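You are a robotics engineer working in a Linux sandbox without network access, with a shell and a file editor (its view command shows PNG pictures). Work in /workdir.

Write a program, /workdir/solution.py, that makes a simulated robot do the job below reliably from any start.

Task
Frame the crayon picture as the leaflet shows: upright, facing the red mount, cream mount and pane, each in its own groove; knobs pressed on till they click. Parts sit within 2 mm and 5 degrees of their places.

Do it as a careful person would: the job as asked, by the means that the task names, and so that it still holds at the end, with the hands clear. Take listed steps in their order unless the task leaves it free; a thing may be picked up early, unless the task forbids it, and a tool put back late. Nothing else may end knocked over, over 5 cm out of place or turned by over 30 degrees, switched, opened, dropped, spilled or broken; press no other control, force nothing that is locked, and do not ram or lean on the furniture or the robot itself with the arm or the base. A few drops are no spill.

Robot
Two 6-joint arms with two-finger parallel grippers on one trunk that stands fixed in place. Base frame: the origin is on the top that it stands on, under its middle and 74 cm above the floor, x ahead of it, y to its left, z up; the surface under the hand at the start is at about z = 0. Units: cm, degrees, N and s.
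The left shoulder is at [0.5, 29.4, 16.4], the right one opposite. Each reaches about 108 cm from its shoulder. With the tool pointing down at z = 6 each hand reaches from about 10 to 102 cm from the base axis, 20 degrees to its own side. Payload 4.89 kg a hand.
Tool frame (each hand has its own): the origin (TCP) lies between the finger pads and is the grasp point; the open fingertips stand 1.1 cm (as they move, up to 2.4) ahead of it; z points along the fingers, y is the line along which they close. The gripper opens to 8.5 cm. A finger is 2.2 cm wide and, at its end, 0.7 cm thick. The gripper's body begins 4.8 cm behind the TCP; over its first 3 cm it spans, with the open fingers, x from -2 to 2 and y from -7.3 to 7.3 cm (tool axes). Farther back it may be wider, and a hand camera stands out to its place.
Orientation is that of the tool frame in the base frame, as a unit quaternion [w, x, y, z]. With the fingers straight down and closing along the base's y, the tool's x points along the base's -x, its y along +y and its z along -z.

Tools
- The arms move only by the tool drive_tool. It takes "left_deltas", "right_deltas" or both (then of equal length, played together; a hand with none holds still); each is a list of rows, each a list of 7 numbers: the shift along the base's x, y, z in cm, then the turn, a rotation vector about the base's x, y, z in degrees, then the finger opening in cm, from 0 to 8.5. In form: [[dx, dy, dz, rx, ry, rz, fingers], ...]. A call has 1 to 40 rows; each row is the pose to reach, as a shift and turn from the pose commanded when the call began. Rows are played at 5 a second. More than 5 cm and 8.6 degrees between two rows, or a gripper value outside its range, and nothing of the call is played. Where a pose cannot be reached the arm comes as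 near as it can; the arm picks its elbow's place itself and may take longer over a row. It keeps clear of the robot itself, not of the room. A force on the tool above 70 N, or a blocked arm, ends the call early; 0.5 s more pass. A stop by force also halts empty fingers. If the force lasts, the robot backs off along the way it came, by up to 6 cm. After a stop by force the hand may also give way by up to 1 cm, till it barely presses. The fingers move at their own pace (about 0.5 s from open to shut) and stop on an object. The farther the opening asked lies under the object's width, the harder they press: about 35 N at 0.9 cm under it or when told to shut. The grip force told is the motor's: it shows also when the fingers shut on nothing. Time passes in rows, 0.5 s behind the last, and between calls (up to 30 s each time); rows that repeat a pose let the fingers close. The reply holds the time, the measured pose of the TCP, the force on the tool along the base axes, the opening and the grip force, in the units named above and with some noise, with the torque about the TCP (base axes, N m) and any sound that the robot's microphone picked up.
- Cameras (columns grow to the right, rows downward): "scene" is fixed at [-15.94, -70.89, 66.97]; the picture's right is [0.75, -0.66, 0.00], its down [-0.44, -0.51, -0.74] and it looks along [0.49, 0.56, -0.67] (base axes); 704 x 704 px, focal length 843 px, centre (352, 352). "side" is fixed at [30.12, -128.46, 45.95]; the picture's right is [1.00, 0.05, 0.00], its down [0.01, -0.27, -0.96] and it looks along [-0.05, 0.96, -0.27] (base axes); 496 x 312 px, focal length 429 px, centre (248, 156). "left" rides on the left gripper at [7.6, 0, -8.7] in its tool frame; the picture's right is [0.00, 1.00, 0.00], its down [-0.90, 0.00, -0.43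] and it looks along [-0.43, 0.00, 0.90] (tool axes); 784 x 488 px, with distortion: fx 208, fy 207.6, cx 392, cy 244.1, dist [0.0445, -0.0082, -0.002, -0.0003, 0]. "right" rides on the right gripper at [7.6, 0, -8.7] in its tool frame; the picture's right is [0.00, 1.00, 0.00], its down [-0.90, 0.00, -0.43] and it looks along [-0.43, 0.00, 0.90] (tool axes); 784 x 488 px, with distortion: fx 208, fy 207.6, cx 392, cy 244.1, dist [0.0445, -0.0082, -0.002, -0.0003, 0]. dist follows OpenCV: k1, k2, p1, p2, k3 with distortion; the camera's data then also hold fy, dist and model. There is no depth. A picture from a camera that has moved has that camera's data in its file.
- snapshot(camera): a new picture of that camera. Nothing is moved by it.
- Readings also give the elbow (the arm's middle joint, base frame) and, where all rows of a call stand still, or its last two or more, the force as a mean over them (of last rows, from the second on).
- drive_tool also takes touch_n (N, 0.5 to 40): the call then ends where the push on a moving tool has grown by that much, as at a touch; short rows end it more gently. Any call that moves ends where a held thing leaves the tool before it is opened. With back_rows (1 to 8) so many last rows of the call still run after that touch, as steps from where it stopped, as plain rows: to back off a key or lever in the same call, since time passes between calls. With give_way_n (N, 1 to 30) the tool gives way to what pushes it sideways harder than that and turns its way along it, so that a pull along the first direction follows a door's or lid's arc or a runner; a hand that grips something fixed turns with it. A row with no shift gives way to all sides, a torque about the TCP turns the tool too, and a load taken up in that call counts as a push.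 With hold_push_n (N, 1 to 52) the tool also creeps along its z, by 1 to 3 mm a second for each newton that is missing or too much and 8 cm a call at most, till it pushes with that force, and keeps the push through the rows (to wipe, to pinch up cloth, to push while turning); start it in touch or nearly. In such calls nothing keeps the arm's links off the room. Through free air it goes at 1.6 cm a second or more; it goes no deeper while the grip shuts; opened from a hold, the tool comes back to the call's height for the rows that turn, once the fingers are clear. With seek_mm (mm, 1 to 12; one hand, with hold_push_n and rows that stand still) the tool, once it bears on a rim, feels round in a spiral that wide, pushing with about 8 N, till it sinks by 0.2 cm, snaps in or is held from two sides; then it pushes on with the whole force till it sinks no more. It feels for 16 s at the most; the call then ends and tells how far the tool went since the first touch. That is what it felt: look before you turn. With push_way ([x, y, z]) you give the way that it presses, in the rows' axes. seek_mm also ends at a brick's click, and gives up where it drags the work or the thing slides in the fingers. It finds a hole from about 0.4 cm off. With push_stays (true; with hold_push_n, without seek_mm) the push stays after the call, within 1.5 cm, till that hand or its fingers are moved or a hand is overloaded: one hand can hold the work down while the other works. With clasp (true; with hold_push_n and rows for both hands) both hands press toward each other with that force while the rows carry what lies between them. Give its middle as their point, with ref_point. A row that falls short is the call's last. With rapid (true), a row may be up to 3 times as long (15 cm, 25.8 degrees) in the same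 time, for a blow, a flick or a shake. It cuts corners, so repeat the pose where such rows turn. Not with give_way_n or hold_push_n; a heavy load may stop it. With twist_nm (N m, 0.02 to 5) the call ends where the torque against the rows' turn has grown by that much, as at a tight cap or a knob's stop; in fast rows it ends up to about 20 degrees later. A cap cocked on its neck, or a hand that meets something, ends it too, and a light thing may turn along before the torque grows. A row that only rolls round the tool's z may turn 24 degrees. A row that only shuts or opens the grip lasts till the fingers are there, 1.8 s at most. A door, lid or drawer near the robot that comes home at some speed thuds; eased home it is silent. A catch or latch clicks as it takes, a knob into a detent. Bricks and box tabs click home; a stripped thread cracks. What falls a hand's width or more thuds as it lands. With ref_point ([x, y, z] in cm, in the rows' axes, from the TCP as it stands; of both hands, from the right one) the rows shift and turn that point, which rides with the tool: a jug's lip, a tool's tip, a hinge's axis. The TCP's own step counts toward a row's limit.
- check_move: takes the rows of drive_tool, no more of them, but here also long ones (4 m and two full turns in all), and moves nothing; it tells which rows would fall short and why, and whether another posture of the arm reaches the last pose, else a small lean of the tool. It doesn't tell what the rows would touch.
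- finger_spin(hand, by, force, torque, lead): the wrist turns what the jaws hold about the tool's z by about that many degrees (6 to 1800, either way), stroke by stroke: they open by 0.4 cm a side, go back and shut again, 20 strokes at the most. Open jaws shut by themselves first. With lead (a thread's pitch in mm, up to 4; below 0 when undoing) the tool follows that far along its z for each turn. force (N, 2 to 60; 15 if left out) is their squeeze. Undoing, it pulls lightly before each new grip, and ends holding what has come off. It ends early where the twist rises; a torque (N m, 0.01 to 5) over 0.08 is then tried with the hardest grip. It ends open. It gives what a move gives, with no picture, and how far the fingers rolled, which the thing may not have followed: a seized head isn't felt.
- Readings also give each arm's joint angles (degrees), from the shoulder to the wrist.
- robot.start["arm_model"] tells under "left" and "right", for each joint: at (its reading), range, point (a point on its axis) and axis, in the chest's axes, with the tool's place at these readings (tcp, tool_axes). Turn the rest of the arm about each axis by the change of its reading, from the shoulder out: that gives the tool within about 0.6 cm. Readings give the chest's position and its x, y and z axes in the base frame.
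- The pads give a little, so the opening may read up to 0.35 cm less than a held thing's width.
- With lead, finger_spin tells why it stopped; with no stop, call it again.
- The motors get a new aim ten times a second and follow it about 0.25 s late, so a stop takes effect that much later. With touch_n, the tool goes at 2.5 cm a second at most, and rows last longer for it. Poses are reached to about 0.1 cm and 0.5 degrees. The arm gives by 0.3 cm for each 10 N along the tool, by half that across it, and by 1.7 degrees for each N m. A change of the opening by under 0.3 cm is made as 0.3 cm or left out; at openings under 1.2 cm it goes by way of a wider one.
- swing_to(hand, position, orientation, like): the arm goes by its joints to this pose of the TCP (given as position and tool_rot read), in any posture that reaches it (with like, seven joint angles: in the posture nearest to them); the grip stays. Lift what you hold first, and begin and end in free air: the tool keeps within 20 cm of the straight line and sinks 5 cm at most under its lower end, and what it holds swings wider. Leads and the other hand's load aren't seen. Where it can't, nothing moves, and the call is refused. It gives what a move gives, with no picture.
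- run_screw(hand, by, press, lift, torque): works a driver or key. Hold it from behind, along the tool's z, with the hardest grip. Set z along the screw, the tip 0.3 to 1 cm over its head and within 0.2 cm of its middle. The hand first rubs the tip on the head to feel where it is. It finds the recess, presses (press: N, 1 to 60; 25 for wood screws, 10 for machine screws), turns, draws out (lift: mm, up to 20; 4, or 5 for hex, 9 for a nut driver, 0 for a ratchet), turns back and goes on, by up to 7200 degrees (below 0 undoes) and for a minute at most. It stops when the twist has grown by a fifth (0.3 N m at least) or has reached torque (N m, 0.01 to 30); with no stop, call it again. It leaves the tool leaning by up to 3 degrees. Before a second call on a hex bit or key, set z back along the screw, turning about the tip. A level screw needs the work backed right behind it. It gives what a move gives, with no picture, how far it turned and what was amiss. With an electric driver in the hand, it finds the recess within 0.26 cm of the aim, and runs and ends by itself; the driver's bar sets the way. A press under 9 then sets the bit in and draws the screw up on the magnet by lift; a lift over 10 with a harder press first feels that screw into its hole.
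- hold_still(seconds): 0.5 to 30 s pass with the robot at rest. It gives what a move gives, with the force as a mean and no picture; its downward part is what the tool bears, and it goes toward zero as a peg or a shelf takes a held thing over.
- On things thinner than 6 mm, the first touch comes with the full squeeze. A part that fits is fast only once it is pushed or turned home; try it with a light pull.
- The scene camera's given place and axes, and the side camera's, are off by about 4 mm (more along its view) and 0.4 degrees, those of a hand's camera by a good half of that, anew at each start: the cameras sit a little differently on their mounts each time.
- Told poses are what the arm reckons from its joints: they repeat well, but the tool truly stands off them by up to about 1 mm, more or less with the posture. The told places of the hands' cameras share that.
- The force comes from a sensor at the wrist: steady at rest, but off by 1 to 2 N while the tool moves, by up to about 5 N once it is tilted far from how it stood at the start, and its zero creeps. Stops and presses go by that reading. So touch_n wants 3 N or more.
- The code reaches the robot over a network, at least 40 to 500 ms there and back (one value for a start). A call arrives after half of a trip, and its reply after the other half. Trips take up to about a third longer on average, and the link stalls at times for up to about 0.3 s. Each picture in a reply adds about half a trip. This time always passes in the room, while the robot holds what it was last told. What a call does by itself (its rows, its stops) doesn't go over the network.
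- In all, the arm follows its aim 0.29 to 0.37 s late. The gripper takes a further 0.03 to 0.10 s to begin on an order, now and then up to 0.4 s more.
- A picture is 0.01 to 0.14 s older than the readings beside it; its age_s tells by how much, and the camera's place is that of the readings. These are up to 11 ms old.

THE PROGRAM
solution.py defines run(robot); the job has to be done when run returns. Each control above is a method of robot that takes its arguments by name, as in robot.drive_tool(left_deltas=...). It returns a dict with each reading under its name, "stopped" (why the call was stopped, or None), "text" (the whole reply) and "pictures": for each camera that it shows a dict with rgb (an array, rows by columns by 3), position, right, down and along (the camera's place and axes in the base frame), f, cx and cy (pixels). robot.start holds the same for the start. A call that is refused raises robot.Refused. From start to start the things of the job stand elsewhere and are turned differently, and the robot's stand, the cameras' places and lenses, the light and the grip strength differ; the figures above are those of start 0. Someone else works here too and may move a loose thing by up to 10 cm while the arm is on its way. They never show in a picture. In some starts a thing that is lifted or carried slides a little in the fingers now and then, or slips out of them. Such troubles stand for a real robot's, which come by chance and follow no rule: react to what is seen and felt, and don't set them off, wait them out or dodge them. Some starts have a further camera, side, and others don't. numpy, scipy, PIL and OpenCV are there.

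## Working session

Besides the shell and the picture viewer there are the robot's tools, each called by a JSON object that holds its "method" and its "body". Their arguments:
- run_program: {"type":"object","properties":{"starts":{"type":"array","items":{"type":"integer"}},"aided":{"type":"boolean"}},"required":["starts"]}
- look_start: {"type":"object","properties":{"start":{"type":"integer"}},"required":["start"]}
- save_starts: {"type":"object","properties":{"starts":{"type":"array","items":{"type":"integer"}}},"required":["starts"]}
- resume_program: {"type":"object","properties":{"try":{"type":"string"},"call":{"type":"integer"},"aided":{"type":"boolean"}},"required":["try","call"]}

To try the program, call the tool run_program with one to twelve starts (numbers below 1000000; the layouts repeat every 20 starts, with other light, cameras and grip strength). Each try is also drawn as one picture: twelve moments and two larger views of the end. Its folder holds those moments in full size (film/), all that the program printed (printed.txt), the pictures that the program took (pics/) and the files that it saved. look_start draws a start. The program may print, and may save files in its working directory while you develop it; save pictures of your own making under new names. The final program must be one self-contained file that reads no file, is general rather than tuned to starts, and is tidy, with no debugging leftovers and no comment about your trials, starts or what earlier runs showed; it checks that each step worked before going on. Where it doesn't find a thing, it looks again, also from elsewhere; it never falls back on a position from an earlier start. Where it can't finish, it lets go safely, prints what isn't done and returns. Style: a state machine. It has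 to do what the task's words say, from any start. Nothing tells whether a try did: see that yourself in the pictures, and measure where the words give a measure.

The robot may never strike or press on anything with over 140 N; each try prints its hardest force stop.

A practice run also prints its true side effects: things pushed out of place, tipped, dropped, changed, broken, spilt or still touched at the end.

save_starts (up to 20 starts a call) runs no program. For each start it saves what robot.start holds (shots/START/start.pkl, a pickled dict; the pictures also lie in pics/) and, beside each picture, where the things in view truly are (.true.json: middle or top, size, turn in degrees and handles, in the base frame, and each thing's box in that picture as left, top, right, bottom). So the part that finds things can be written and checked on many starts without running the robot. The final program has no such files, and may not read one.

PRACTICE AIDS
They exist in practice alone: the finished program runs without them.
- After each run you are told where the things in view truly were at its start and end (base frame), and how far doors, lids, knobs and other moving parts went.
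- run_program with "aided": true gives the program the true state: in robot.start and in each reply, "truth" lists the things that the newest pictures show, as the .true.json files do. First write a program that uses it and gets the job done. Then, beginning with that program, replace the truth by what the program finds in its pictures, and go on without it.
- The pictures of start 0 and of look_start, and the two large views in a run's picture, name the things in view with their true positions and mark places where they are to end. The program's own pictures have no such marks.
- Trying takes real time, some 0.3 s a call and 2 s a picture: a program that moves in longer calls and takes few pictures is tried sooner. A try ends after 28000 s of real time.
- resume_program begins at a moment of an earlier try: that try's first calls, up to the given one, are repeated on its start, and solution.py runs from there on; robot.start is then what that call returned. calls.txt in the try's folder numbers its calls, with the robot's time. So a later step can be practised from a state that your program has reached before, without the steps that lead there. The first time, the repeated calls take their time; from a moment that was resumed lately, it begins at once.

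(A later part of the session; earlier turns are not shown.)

View /workdir/tmp/a.png

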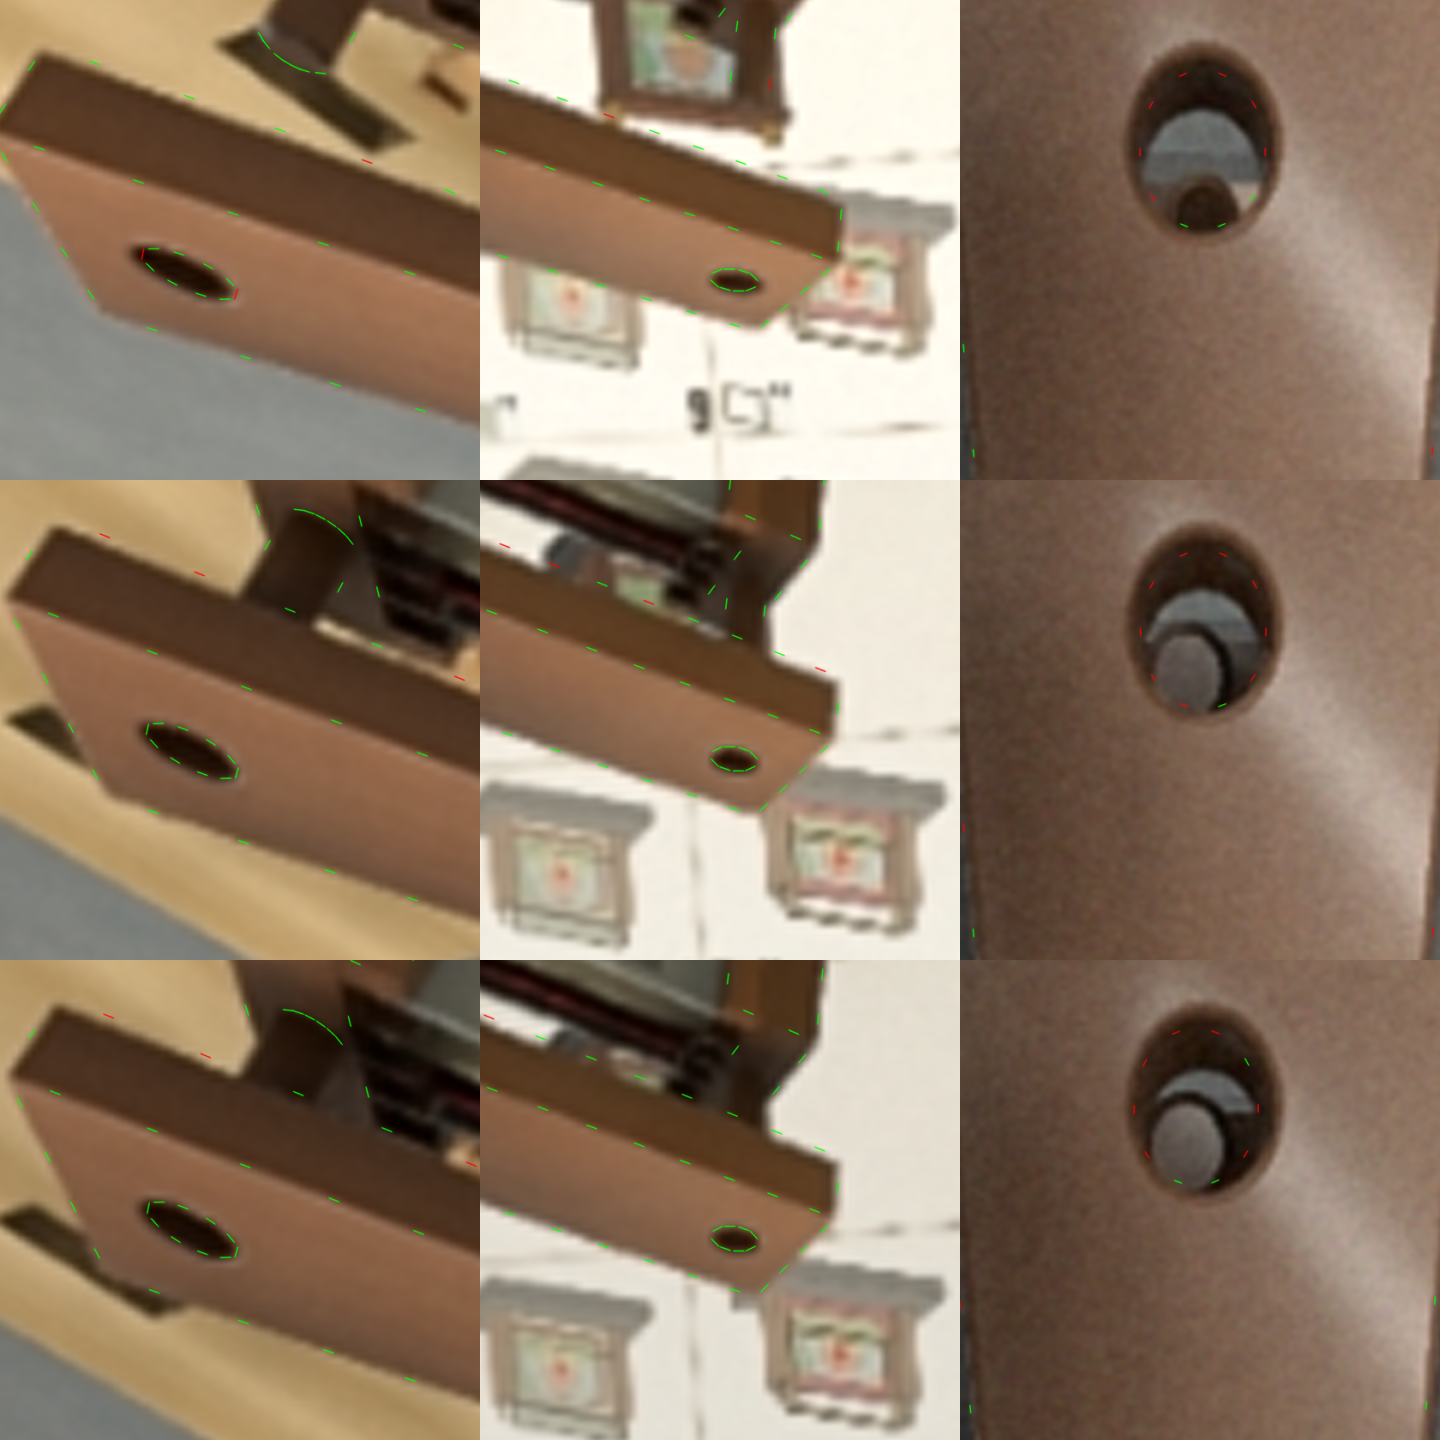

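```bash
cd /workdir && wc -l src/*.py && cat src/a_base.py src/b_shapes.py
```

```text
   108 src/a_base.py
   165 src/b_shapes.py
   281 src/c_vision.py
   126 src/d_find.py
   126 src/d_hunt.py
    93 src/e_arm.py
   296 src/f_rig.py
   340 src/g_scout.py
   320 src/h_plan.py
   473 src/i_job.py
  2328 total
import itertools
import re
from dataclasses import dataclass
from enum import Enum

import cv2
import numpy as np
from scipy import ndimage
from scipy.sparse import csgraph
from scipy.spatial.transform import Rotation

HANDS = ("left", "right")
OTHER = {"left": "right", "right": "left"}
SIDE = {"left": 1, "right": -1}
UP = np.array([0.0, 0.0, 1.0])


class Trouble(Exception):
    """A step did not work; the state machine decides what to try next."""


# --------------------------------------------------------------------------
# Rigid transforms (4 x 4, cm and degrees)
# --------------------------------------------------------------------------

def rigid(position=(0, 0, 0), rotation=None):
    pose = np.eye(4)
    pose[:3, 3] = position
    if rotation is not None:
        pose[:3, :3] = rotation
    return pose


def shift(x=0.0, y=0.0, z=0.0):
    return rigid((x, y, z))


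def turn(x=0.0, y=0.0, z=0.0):
    """A turn by the rotation vector (x, y, z)."""
    return rigid(rotation=cv2.Rodrigues(np.radians([x, y, z]))[0])


def nudge(step):
    """The transform of a six-vector: a shift, then a rotation vector."""
    return shift(*step[:3]) @ turn(*step[3:])


def nudges(steps):
    """The transforms of many six-vectors."""
    poses = np.tile(np.eye(4), (len(steps), 1, 1))
    poses[:, :3, 3], poses[:, :3, :3] = steps[:, :3], Rotation.from_rotvec(steps[:, 3:], degrees=True).as_matrix()
    return poses


def about(pivot, move):
    """A move that is given in the axes of a pivot."""
    return pivot @ move @ inverse(pivot)


def rotvec(rotation):
    return Rotation.from_matrix(rotation).as_rotvec(degrees=True)


def gap(first, second):
    """The six-vector that leads from one pose to another, in the first one's axes."""
    between = inverse(first) @ second
    return np.r_[between[:3, 3], rotvec(between[:3, :3])]


def within(first, second, distance, angle):
    off = gap(first, second)
    return np.linalg.norm(off[:3]) < distance and np.linalg.norm(off[3:]) < angle


def inverse(pose):
    return rigid(-pose[:3, :3].T @ pose[:3, 3], pose[:3, :3].T)


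def carry(pose, points):
    return np.asarray(points, float) @ pose[:3, :3].T + pose[:3, 3]


def yaw_of(pose):
    return np.degrees(np.arctan2(pose[1, 0], pose[0, 0]))


def tilt_of(pose):
    return np.degrees(np.arccos(np.clip(pose[2, 2], -1, 1)))


def wrap(angle):
    return (angle + 180) % 360 - 180


def flat(x, y, z, yaw):
    """An upright pose."""
    return shift(x, y, z) @ turn(z=yaw)


def hand_pose(position, yaw, lean=0.0):
    """Fingers down, the camera on the side opposite to yaw, the wrist leaning toward yaw."""
    return rigid(position) @ turn(z=yaw) @ turn(y=180 + lean)


def box(x, y, z):
    """A box as its lowest and its highest corner; a single number is a half width."""
    spans = [(-s, s) if np.isscalar(s) else sorted(s) for s in (x, y, z)]
    return np.array(spans, float).T


# --------------------------------------------------------------------------
# The kit's shapes
# --------------------------------------------------------------------------

class Shape:
    """What a thing looks like.

    lines: straight edges; details: edges on the +x face, which blur together when seen from aside;
    clouds: convex bodies, of which only the outline counts;
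    solids: boxes that hide what lies behind; bulk: boxes to keep clear of;
    marks: pairs of a cue (a colour or an edge) and the points that show it;
    sketch: the few long edges by which it is known from afar.
    """

    def __init__(self, lines=(), clouds=(), solids=(), bulk=None, marks=(), details=(), sketch=()):
        self.lines, self.details, self.sketch = (np.array(edges, float).reshape(-1, 2, 3)
                                                 for edges in (lines, details, sketch))
        self.clouds, self.solids, self.marks = list(clouds), list(solids), list(marks)
        self.bulk = self.solids if bulk is None else bulk
        if self.bulk:
            self.corners = np.vstack([grid(*part.T) for part in self.bulk])
            self.centre = shift(*self.bulk[0].mean(0))

    def edges(self, eye):
        """All edges as seen from eye."""
        result = [self.lines] + [self.details] * bool(eye[0] > 1 + 0.7 * abs(eye[1]))
        for cloud in self.clouds:
            ahead = cloud.mean(0) - eye
            across = np.linalg.svd(ahead[None])[2][1:]
            rays = cloud - eye
            image = 1e3 * (rays @ across.T) / np.maximum(rays @ ahead, 1e-3)[:, None] * np.linalg.norm(ahead)
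            result.append(loop(cloud[cv2.convexHull(image.astype(np.float32), returnPoints=False)[:, 0]]))
        return np.concatenate(result)

    def spheres(self):
        """Spheres that fill the bulk."""
        result = []
        for low, high in self.bulk:
            radius = np.clip((high - low).min() / 2, 0.3, 1.2)
            inset = np.minimum(0.7 * radius, (high - low) / 2)
            counts = np.ceil((high - low - 2 * inset) / 2.2).astype(int) + 1
            points = grid(*[np.linspace(a, b, n) for a, b, n in zip(low + inset, high - inset, counts)])
            result.append(np.c_[points, np.full(len(points), radius)])
        return np.vstack(result)


def grid(xs, ys, zs):
    return np.array(list(itertools.product(*map(np.atleast_1d, (xs, ys, zs)))), float)


def loop(corners):
    corners = np.array(corners, float)
    return np.stack([corners, np.roll(corners, -1, axis=0)], axis=1)


def ring(x, radius, z, count=14):
    angles = np.arange(count) * 2 * np.pi / count
    return np.c_[x + radius * np.cos(angles), radius * np.sin(angles), np.full(count, z)]


def lathe(x, profile):
    return np.vstack([ring(x, radius, z, 20) for radius, z in profile])


def rectangle(x, y, z, middle=0.0):
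    return loop([(middle - x, -y, z), (middle + x, -y, z), (middle + x, y, z), (middle - x, y, z)])


def box_edges(x, y, height):
    bottom, top = rectangle(x, y, 0), rectangle(x, y, height)
    return np.concatenate([bottom, top, np.stack([bottom[:, 0], top[:, 0]], axis=1)])


def outline_marks(x, y, z):
    return [("edge x", grid((-x, x), np.linspace(-0.8, 0.8, 7) * y, z)),
            ("edge y", grid(np.linspace(-0.85, 0.85, 9) * x, (-y, y), z))]


BOARD_TOP, RACK_FLOOR = 1.8, 0.6
FOOT_TOP, SOCKET_X, SOCKET_DEPTH = 2.6, 9.0, 1.4
POST_TOP, PEG_TOP, PEG_X = 13.8, 16.4, -0.3
GROOVES, GROOVE_END = (-1.05, -0.35, 0.35, 1.05), 2.65
SHEET_HALF, SHEET_TOP = 8.52, 12.08
RAIL_TOP, RAIL_HOLE_X = 1.4, 9.3
KNOB_TOP = 1.7


def board_shape():
    return Shape(box_edges(12.5, 15, BOARD_TOP), solids=[box(12.5, 15, (0, BOARD_TOP))],
                 marks=[("wood", grid((-11, -4, 3, 11), (-13.5, -12, -2, 12, 13.5), BOARD_TOP))]
                 + outline_marks(12.5, 15, BOARD_TOP))


def foot_shape():
    sockets = [rectangle(1.05, 1.85, FOOT_TOP, x) for x in (-SOCKET_X, SOCKET_X)]
    return Shape(np.concatenate([box_edges(12.5, 5.5, FOOT_TOP)[4:]] + sockets),
                 solids=[box(12.5, 5.5, (0, FOOT_TOP))],
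                 marks=[("grey", grid(np.linspace(-11, 11, 7), (-4, 4), FOOT_TOP)),
                        ("edge x", grid((-10.05, -7.95, 7.95, 10.05), (-0.9, 0.9), FOOT_TOP))]
                 + outline_marks(12.5, 5.5, FOOT_TOP))


def post_shape():
    """Upright on its origin, the grooves facing +x."""
    body = np.delete(box_edges(1, 1.8, POST_TOP), 5, axis=0)
    grooves = [[(1, y + side, 2.5), (1, y + side, POST_TOP - 0.6)] for y in GROOVES for side in (-0.135, 0.135)]
    funnels = [[(0.25, -1.3, POST_TOP), (0.25, 1.3, POST_TOP)]]
    peg = lathe(PEG_X, [(0.4, POST_TOP), (0.4, PEG_TOP - 0.1), (0.3, PEG_TOP)])
    solids = [box(1, 1.8, (0, POST_TOP)), box((PEG_X - 0.26, PEG_X + 0.26), 0.26, (POST_TOP, PEG_TOP - 0.1))]
    return Shape(np.concatenate([body, funnels]), [peg], solids, details=grooves, sketch=box_edges(1, 1.8, POST_TOP),
                 marks=[("walnut", grid(0, (-1, 1), z)) for z in (2.5, 7.5, 13)])


def sheet_shape(window=None, clear=False):
    """Upright on its origin; the picture's drawing faces +y."""
    slab = box(SHEET_HALF, 0.09, (0, SHEET_TOP))
    outline = loop([(-SHEET_HALF, 0, 0), (SHEET_HALF, 0, 0), (SHEET_HALF, 0, SHEET_TOP), (-SHEET_HALF, 0, SHEET_TOP)])
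    lines, solids = outline[:0], [] if clear else [slab]
    if window:
        x, bar = SHEET_HALF - window[0], window[1]
        lines = loop([(-x, 0, bar), (x, 0, bar), (x, 0, SHEET_TOP - bar), (-x, 0, SHEET_TOP - bar)])
        solids = [box((s * (x + 0.1), s * SHEET_HALF), 0.09, (0, SHEET_TOP)) for s in (-1, 1)]
        solids += [box(SHEET_HALF, 0.09, z) for z in ((0, bar - 0.1), (SHEET_TOP - bar + 0.1, SHEET_TOP))]
    return Shape(lines, [grid(*slab.T)], solids, [slab], sketch=np.concatenate([outline, lines]))


def rail_shape():
    holes = [loop(ring(x, 0.46, z, 10)) for x in (-RAIL_HOLE_X, RAIL_HOLE_X) for z in (0, RAIL_TOP)]
    body = box_edges(10.6, 1.8, RAIL_TOP)
    return Shape(np.concatenate([body] + holes), solids=[box(10.6, 1.8, (0, RAIL_TOP))], sketch=body,
                 marks=[("walnut", grid(np.linspace(-8, 8, 5), (-0.9, 0.9), RAIL_TOP / 2))])


def knob_shape():
    body = lathe(0, [(1.02, 0), (1.09, 0.3), (1.09, 1.1), (0.89, 1.55), (0.5, KNOB_TOP)])
    return Shape(loop(ring(0, 0.44, 0, 8)), [body], [box(0.7, 0.7, (0, 1.4))], [box(1.1, 1.1, (0, KNOB_TOP))],
                 marks=[("brass", ring(0, 0.7, 0.9, 10)), ("not brass", ring(0, 2.2, 0.9, 10))])


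def leaflet_shape():
    """The front edge along y through the origin, the page leaning back toward +x."""
    page = np.array([(0, -21, 0.1), (0, 21, 0.1), (14, 21, 26.5), (14, -21, 26.5)])
    steps = [box((x, 20), 21.3, (0, (x + 2) * 26.5 / 14)) for x in np.arange(0, 14, 2.0)]
    margin = np.array([(0.53 * z, y, z) for z in (1.5, 6) for y in (-20.2, -1, 20.2)])
    return Shape(loop(page), bulk=steps,
                 marks=[("white", margin), ("grey", grid(-1.2, (-15, -5, 5, 15), 0)),
                        ("not white", grid(1.5, (-23, 23), 1.5)), ("edge x", grid(0, np.linspace(-19, 19, 9), 0))])


def slot_shape():
    return Shape([[(-SHEET_HALF, 0, BOARD_TOP - RACK_FLOOR), (SHEET_HALF, 0, BOARD_TOP - RACK_FLOOR)]])


SHAPES = {"foot": foot_shape(), "board": board_shape(), "leaflet": leaflet_shape(), "post": post_shape(),
          "picture": sheet_shape(), "red mount": sheet_shape((2.05, 1.52)), "cream mount": sheet_shape((1.45, 0.92)),
          "pane": sheet_shape(clear=True), "rail": rail_shape(), "knob": knob_shape(), "slot": slot_shape()}
SHEETS = ("picture", "red mount", "cream mount", "pane")
ORDER = ("post", "post") + SHEETS + ("rail", "knob", "knob")

# The places that the two boards have for their parts.
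CRADLES = (("post", flat(-1, 6, RACK_FLOOR, 0)), ("post", flat(6.5, 6, RACK_FLOOR, 0)), ("rail", flat(-8, 0, 2.6, 90)),
           ("knob", flat(-1, -6, BOARD_TOP, 0)), ("knob", flat(6.5, -6, BOARD_TOP, 0)))
SLOTS = tuple(shift(0, y, RACK_FLOOR) for y in (-10.5, -4.3, 1.9, 8.1))
```

```bash
cd /workdir && sed -n 1,420p src/i_job.py
```

```text
# --------------------------------------------------------------------------
# The job
# --------------------------------------------------------------------------

FOOT_SIGMA, FOOT_SPREAD = (0.3, 0.3, 0.08, 0.05, 0.05, 0.7), (0.7, 0.7, 0, 0, 0, 2)
SEATED_SIGMA = (0.05, 0.05, 0.03, 0.15, 0.15, 0.5)
CRADLED = {"post": ((0.2, 0.2, 0.05, 0.3, 0.3, 2), (0.5, 0.5, 0, 0, 0, 5)),
           "rail": ((0.3, 0.2, 0.05, 0, 0.1, 1), (0.8, 0.5, 0, 0, 0, 3)),
           "knob": ((0.3, 0.3, 0.03, 0, 0, 0), (0.8, 0.8, 0, 0, 0, 0)),
           **dict.fromkeys(SHEETS, ((0.1, 0.1, 0.03, 2, 0, 0.7), (0, 0.3, 0, 4, 0, 1.5)))}
SHOWINGS = [(x, y, z, yaw) for z in (36, 42) for x, y in ((38, 6), (32, 12), (44, 10)) for yaw in (90, -90, 45)]
PROUD = {"knob": (0.4, 0.4, 1.5, 20, 20, 1), "rail": (0.4, 0.4, 2.1, 8, 6, 2)}  # on the pegs, but not home
EMPTY = 0.07  # the widest that fingers read when they are shut on nothing
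MOST_ATTEMPTS = 14

State = Enum("State", "SURVEY CALIBRATE IDENTIFY PLAN APPROACH GRASP CARRY ALIGN INSERT RELEASE PRESS VERIFY INSPECT "
                      "RECOVER SEARCH EXAMINE SET_DOWN HAND_OVER SLIDE SCOOP RETIRE DONE")


class Job:
    """The state machine: each state is a method that returns the next state."""

    def __init__(self, robot):
        self.rig = Rig(robot)
        self.scout = Scout(self.rig)
        self.frame = self.planner = self.part = self.hand = self.move = self.origin = self.trouble = None
        self.spin, self.width, self.clicks, self.attempts = 0, 0.0, 0, 0
        self.ready, self.faults = False, []

    def run(self):
        state = State.SURVEY
        while state is not State.DONE:
            try:
                state = getattr(self, state.name.lower())()
            except (Trouble, self.rig.robot.Refused) as trouble:
                print(f"{state.name.lower()}: {trouble}")
                state, self.trouble, self.attempts = State.RECOVER, trouble, self.attempts + 1
            if self.attempts >= MOST_ATTEMPTS and state is not State.DONE:
                state = State.RETIRE

    # The part in hand

    def handling(self):
        return HANDLING[self.part.name]

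    def seat(self):
        return self.frame.foot.pose @ self.frame.seat(self.spin)

    def tool_over_seat(self, height):
        """The tool's pose that has the held part at a height over its seat."""
        return shift(z=height) @ self.seat() @ inverse(self.part.pose)

    def height(self):
        return self.rig.tool(self.hand)[2, 3] - self.tool_over_seat(0)[2, 3]

    def shut_on(self, hand, width):
        """Shut the fingers on something of that width, and open them again if they find anything else."""
        rig, opening = self.rig, self.rig.grips[hand]
        rig.set_grip(hand, max(width + 0.5, 1.2))
        rig.set_grip(hand, 0)
        if not self.holds(hand, width):
            rig.set_grip(hand, opening)
            rig.back_off(hand, 4, touch_n=15)
            raise Trouble(f"the fingers did not get the {self.part.name}")

    def take(self, pose, width):
        """Take the part, which is at a pose in the room."""
        self.origin, pose = pose, inverse(self.rig.tool(self.hand)) @ pose
        self.shut_on(self.hand, width)
        self.part.pose, self.part.parent, self.width = pose, self.hand, width
        self.part.pose = between_pads(self.part)

    def holds(self, hand, width):
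        return max(width - 0.45, EMPTY) < self.rig.opening(hand) < width + 0.25

    def check_hold(self):
        if not self.holds(self.hand, self.width):
            raise Trouble(f"the {self.part.name} has slipped from the fingers")

    def let_go(self, opening):
        self.part.pose, self.part.parent = self.part.world(self.rig.tools()), None
        self.rig.set_grip(self.hand, opening)

    def lift_clear(self):
        """Lift the held part straight up till it is free of everything."""
        rig, hand = self.rig, self.hand
        load = place_spheres(self.part.world(rig.tools()), self.part.shape.spheres())
        load = with_sag(load, rig.posture(hand).pads)
        height = next((h for h in np.arange(2, 18, 0.5) if rig.room(load + (0, 0, h, 0)) > 0), 18)
        if rig.lift(hand, 2.0, 0.4, touch_n=15) or rig.lift(hand, height - 2):
            raise Trouble(f"the {self.part.name} did not come along")
        self.check_hold()

    def both_views(self):
        views = [self.rig.look(hand) for hand in (self.hand, OTHER[self.hand])]
        views[1].offset.expect(2 * POSTURE_ERROR)
        return views

    # Finding everything

    def survey(self):
        self.scout.survey()
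        self.frame = Frame(self.rig.things[0])
        self.planner = Planner(self.rig, self.frame)
        return State.CALIBRATE

    def calibrate(self):
        for hand in HANDS[::-1]:
            self.scout.calibrate(hand, self.frame.foot)
        return State.IDENTIFY

    def identify(self):
        self.rig.park("right")
        self.scout.name_sheets([thing for thing in self.rig.things if thing.name in SHEETS])
        self.ready, self.attempts = True, 0
        return State.PLAN

    # Taking a part

    def plan(self):
        """Choose the next part, and how to get hold of it."""
        name = self.frame.wanted()
        if name is None:
            return State.INSPECT
        parts = [thing for thing in self.rig.things if thing.name == name and thing not in self.frame.parts]
        parts = [part for part in parts if part.parent is None] or parts
        self.part, self.clicks = parts[0], self.rig.clicks
        if move := self.planner.pick(parts):
            self.move, self.hand, self.part = move, move.hand, move.part
            return State.APPROACH
        if name in SHEETS and (move := self.planner.scoop(self.part, self.part.world())):
            self.move, self.hand = move, move.hand
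            return State.SCOOP
        if name in SHEETS and (move := self.planner.slide(self.part)):
            self.move, self.hand = move, move[0]
            return State.SLIDE
        raise Trouble(f"there is no clear grasp for the {name}")

    def approach(self):
        """Come down around the part, looking at it on the way."""
        rig, hand, part, grasp = self.rig, self.hand, self.part, self.move.grasp
        seats = [self.frame.foot.pose @ self.frame.seat(spin) for spin in self.handling().spins[:2]]
        rig.park(OTHER[hand], [rig.posture(hand, pose @ grasp.pose) for pose in [part.world()] + seats])
        backs = [shift(z=-back) for back in np.arange(3, 14, 0.5)]
        back = next((back for back in backs if rig.clearance(hand, part.world() @ grasp.pose @ back, self.move.opening) > 0.6),
                    backs[-1])
        rig.reach(hand, [part.world() @ grasp.pose @ back], self.move.opening)
        views = [rig.look(hand)]
        sigma, spread = CRADLED[part.name] if part.parent else (telling(part, FREE_SIGMA / 4), None)
        if part.parent:
            self.scout.track(part.parent, views, 0.5 * LEVEL + TURNED, LEVEL + 2 * TURNED, least=0.55)
        self.scout.track(part, views, sigma, spread, least=0.3)
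        rig.straight(hand, part.world() @ grasp.pose @ back)
        touched = rig.straight(hand, part.world() @ grasp.pose, 0.5, touch_n=5)
        if touched and not within(rig.tool(hand), part.world() @ grasp.pose, 0.4, 3):
            raise Trouble(f"the fingers met something at the {part.name}")
        if touched:
            rig.back_off(hand, 0.15)
            return State.GRASP
        views[0].offset.expect(POSTURE_ERROR / 3)
        views.append(rig.look(hand))
        part.expect(sigma)
        refine([part], views, rig.things)
        if support(part, views, rig.things) < 0.25:
            raise Lost(part)
        rig.settle(hand, part.world() @ grasp.pose)
        return State.GRASP

    def grasp(self):
        known = self.part.parent or self.part.name != "picture"
        self.take(self.part.world(), self.move.grasp.width)
        self.lift_clear()
        return State.CARRY if self.move.direct and known else State.EXAMINE

    # Putting it in

    def carry(self):
        """Bring the part over its seat, and the other hand's camera beside it."""
        rig, hand, handling = self.rig, self.hand, self.handling()
        fitting = self.planner.fitting(hand, self.part, Grasp(inverse(self.part.pose), self.width, 0))
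        if not fitting:
            self.attempts += 1
            return State.HAND_OVER if handling is SHEET else State.SET_DOWN
        self.spin = fitting[1]
        postures = [rig.posture(hand, self.tool_over_seat(height), self.width + 2.4)
                    for height in np.linspace(0, handling.hover + 3, 4)]
        rig.reach(hand, [self.tool_over_seat(handling.hover)])
        self.check_hold()
        self.scout.glance(OTHER[hand])
        points = {"post": grid(0, 0, (1.6, 10)), "rail": grid((-10.6, 10.6), 0, (0, 5)),
                  "knob": grid(0, 0, (0, 5))}.get(self.part.name, grid((-9, 9), 0, (12, 20)))
        ways = grid((-0.8, 0.8), (-0.6, 0.6), 0.6) if handling is KNOB else grid(0, (-1, 1), 0.7)
        keep_off = np.vstack([rig.others(OTHER[hand])] + [np.vstack([p.spheres, p.pads]) for p in postures])
        vantages = rig.vantages(OTHER[hand], carry(self.seat(), points), ways @ self.seat()[:3, :3].T, 20, keep_off)
        if not rig.travel_to_any(OTHER[hand], vantages):
            rig.park(OTHER[hand], postures)
        return State.ALIGN

    def measure(self):
        """Fit the frame and the held part to a picture of each camera."""
        foot, views = self.frame.foot, self.both_views()
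        self.scout.track(foot, views, FOOT_SIGMA, FOOT_SPREAD)
        self.scout.track_held(self.part, views)
        near = [thing for thing in self.frame.parts if thing.name not in SHEETS]
        for thing in near:
            thing.expect(SEATED_SIGMA)
        refine([foot, self.part] + near, views, self.rig.things)

    def align(self):
        """Steer the part onto the line of its seat, and down that line to just short of its opening."""
        rig, hand, part, handling = self.rig, self.hand, self.part, self.handling()
        for _ in range(4):
            self.check_hold()
            self.measure()
            goal = self.tool_over_seat(handling.hover)
            if within(rig.tool(hand) @ part.pose, goal @ part.pose, 0.4, 1.2):
                break
            if not self.planner.fitting(hand, part, Grasp(inverse(part.pose), self.width, 0)):
                return State.CARRY
            if rig.straight(hand, goal, 0.5, touch_n=6):
                raise Trouble(f"the {part.name} touched something over its seat")
        rig.settle(hand, goal, part.pose[:3, 3])
        if rig.lower(hand, self.height() - handling.entry - 0.4, 0.25, 3):
            raise Trouble(f"the {part.name} touched something on its way down")
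        rig.settle(hand, self.tool_over_seat(handling.entry + 0.4), part.pose[:3, 3])
        return State.INSERT

    def insert(self):
        rig, hand, handling = self.rig, self.hand, self.handling()
        lowest = self.planner.release_height(self.tool_over_seat(0), self.width, self.part)
        lowest = handling.slack if lowest is None else lowest
        touched = rig.lower(hand, self.height() - handling.entry + 0.8, 0.08, handling.push)
        self.check_hold()
        if touched and handling is not SHEET and self.height() > handling.caught:
            rig.drive(hand, [rig.tool(hand)] * 3, hold_push_n=handling.push, seek_mm=3, push_way=[0, 0, -1])
            touched = False
        if not touched and self.height() > lowest + 0.6:
            touched = rig.lower(hand, self.height() - lowest - 0.3, 0.3, handling.push)
        if not touched:
            rig.lower(hand, self.height() - (lowest or -0.3 - 0.045 * handling.push), 0.08, handling.push)
        self.check_hold()
        if self.height() > handling.caught:
            raise Trouble(f"the {self.part.name} did not go in")
        return State.RELEASE

    def release(self):
        rig, hand, part = self.rig, self.hand, self.part
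        if self.height() > 1:
            self.scout.track(self.frame.foot, [rig.look(OTHER[hand])], FOOT_SIGMA, None)
        self.let_go(self.width + RELEASE_OPENING)
        top = carry(part.pose, part.shape.corners)[:, 2].max()
        part.pose, part.parent = self.frame.seat(self.spin), self.frame.foot
        rig.lift(hand, top - rig.posture(hand).pads[:, 2].min() + 3)
        return State.PRESS if part.name == "knob" else State.VERIFY

    def press(self):
        """Press a knob on till it clicks, or a sticking rail down at both ends."""
        if self.part.name == "rail":
            for x in (-6.8, 6.8, -6.8):
                self.press_at((x, 0, RAIL_TOP + 2), (15, 25))
        elif not self.press_at((0, 0, KNOB_TOP), (32, 42, 50)):
            self.faults.append("no click was heard from a knob")
        return State.VERIFY

    def press_at(self, point, forces):
        """Press down with the shut fingertips under a point of the part; True at a click."""
        rig, hand, part = self.rig, self.hand, self.part
        over, yaw = carry(part.world(), point) + 3 * UP, split_pose(rig.tool(hand))[5]
        goals = [hand_pose(over, yaw + spin, lean) @ shift(z=-fingertip(0))
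                 for lean in both_ways(0, 6, 12) for spin in both_ways(*range(0, 181, 30))]
        rig.reach(hand, (goal for goal in goals if self.planner.spare(hand, [goal, shift(z=-3) @ goal], 0, part) >= 0), 0)
        if not rig.lower(hand, over[2] - carry(part.world(), part.shape.corners)[:, 2].max() + 0.8, 0.2, 5):
            raise Lost(part)
        for force in forces:
            rig.drive(hand, [rig.tool(hand)] * 7, hold_push_n=force, push_way=[0, 0, -1])
            if rig.clicks > self.clicks:
                break
        rig.lift(hand, 6)
        return rig.clicks > self.clicks

    def verify(self):
        part, views = self.part, self.both_views()
        self.scout.track(self.frame.foot, views, FOOT_SIGMA, FOOT_SPREAD)
        self.scout.track_seated(part, views)
        if not self.frame.fits(part):
            raise Trouble(f"the {part.name} is not in its place")
        return self.accept()

    def accept(self):
        part, foot = self.part, self.frame.foot
        part.pose, part.parent, part.pivot = inverse(foot.pose) @ part.world(), foot, np.eye(4)
        self.frame.parts.append(part)
        self.part, self.origin, self.attempts = None, None, 0
        return State.PLAN

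    # After trouble

    def free_hands(self):
        """Draw the empty hands up out of the work."""
        rig = self.rig
        for hand in HANDS:
            if not rig.load(hand) and rig.tool(hand)[2, 3] < 30 and rig.room(rig.posture(hand).pads) < 2.5:
                rig.back_off(hand, 4, touch_n=15)
                rig.lift(hand, 6, 0.5, touch_n=15)

    def recover(self):
        """Get the hands free of the work, and see whether one of them still has the part."""
        rig, part = self.rig, self.part
        held = part and part.parent in HANDS
        if held:
            rig.set_grip(self.hand, 0)
            self.width = rig.opening(self.hand)
            held = self.width > EMPTY and not rig.lift(self.hand, 1.5, 0.3, touch_n=20)
            if held:
                self.lift_clear()
            else:
                self.let_go(self.width + RELEASE_OPENING)
        self.free_hands()
        if not self.ready:
            return State.SURVEY
        if held and isinstance(self.trouble, Lost) and self.trouble.thing is not part:
            self.scout.relocate(self.scout.overview())
        if held and self.attempts % 5 == 4 and part.name not in SHEETS:
            return State.SET_DOWN
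        return State.EXAMINE if held else State.SEARCH

    def search(self):
        """Look over the whole table again, and for the part that is due."""
        frame, part = self.frame, self.part
        views = self.scout.overview()
        self.scout.relocate(views)
        if part is None:
            return State.PLAN
        seats = [frame.foot.pose @ frame.seat(spin) for spin in self.handling().spins[:2]]
        self.scout.find(part, views, seats + [part.world() if self.origin is None else self.origin])
        if frame.fits(part) and part.name != "knob":
            return self.accept()
        if part.name in PROUD and np.all(np.abs(frame.misfit(part)) < PROUD[part.name]):
            part.pose, part.parent = frame.seat(0), frame.foot
            self.hand = "left" if part.world()[1, 3] > 0 else "right"
            self.rig.park(OTHER[self.hand])
            return State.PRESS
        return State.PLAN

    def examine(self):
        """Hold the part up to the other hand's camera, to see how it sits in the fingers."""
        rig, hand, part = self.rig, self.hand, self.part
        rig.park(OTHER[hand])
        goals = [hand_pose((x, SIDE[hand] * y, z), SIDE[hand] * yaw) for x, y, z, yaw in SHOWINGS]
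        rig.reach(hand, goals[self.attempts % 3:])
        tool, views = rig.tool(hand), [rig.look(hand)]
        points = np.vstack([carry(tool @ part.pose, part.shape.corners), tool[:3, 3]])
        for side in (1, -1):
            views += self.scout.look_at(OTHER[hand], points, [side * tool[:3, 1] - (0, 0.5 * SIDE[hand], 0)], 20)
        self.check_hold()
        self.scout.track_held(part, views, wide=True)
        if part.name == "picture":
            part.pose = max(flips(part), key=lambda pose: sky(Thing("picture", pose, hand), views))
        elif part.name in SHEETS + ("rail",):
            part.pose = min(flips(part), key=lambda pose: pose[2, 2])
        return State.CARRY

    def set_down(self):
        """Put the part on the table as upright as it goes, to take it anew."""
        rig, hand = self.rig, self.hand
        rig.park(OTHER[hand])
        goals = itertools.islice(self.planner.restings(hand, self.part, self.width), 20)
        rig.reach(hand, (shift(z=4) @ goal for goal in goals))
        rig.lower(hand, 6, 0.15, 4)
        self.let_go(self.width + 1.0)
        rig.back_off(hand, 6)
        self.attempts += 1
        return State.SEARCH

    def hand_over(self):
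        """Give a sheet to the other hand, which takes it by its top edge."""
        rig, giver, taker, part = self.rig, self.hand, OTHER[self.hand], self.part
        for giving, grasp in itertools.islice(self.planner.meetings(giver, part), 6):
            rig.park(taker, [rig.posture(giver, giving)])
            if rig.travel(giver, giving) and rig.travel(taker, giving @ part.pose @ grasp.pose @ shift(z=-9), 2.6):
                break
        else:
            raise Trouble(f"the hands cannot meet for the {part.name}")
        self.check_hold()
        views = self.both_views()
        self.scout.track_held(part, views)
        pose = views[1].tool(giver) @ part.pose
        goal = pose @ grasp.pose @ inverse(views[1].offset.pose)
        if rig.straight(taker, goal @ shift(z=-5)) or rig.straight(taker, goal, 0.5, touch_n=4):
            rig.back_off(taker, 6)
            raise Trouble(f"the {taker} hand met the {part.name} too soon")
        self.shut_on(taker, grasp.width)
        rig.set_grip(giver, 2.6)
        self.hand, part.parent, part.pose = taker, taker, inverse(grasp.pose)
        rig.back_off(giver, 8)
        rig.park(giver)
        return State.CARRY

    def slide(self):
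        """Slide a flat sheet under the fingertips till it stands out over an edge."""
        rig, (hand, press, way) = self.rig, self.move
        rig.park(OTHER[hand], [rig.posture(hand, press)])
        rig.reach(hand, [shift(z=rise) @ press for rise in (2, 6, 12)], SLIDE_OPENING)
        if not rig.straight(hand, shift(z=-0.6) @ press, 0.2, touch_n=4) or not within(rig.tool(hand), press, 0.5, 3):
            raise Lost(self.part)
        shares = np.r_[np.zeros(4), np.linspace(0, 1, int(np.linalg.norm(way) / 0.4) + 2)]
        stopped = rig.drive(hand, [shift(*way * share) @ rig.tool(hand) for share in shares], hold_push_n=5)
        self.part.pose = shift(*(rig.tool(hand) - press)[:2, 3]) @ self.part.world()
        self.part.parent, self.attempts = None, self.attempts + 1
        rig.lift(hand, 8)
        if stopped:
            raise Trouble(f"the {self.part.name} did not slide")
        return State.SEARCH

    def scoop(self):
        """Slip a finger under the sheet's edge, raise it till it stands steep, and take it."""
        rig, hand, scoop = self.rig, self.hand, self.move
        rig.park(OTHER[hand], [rig.posture(hand, scoop.entry())])
```

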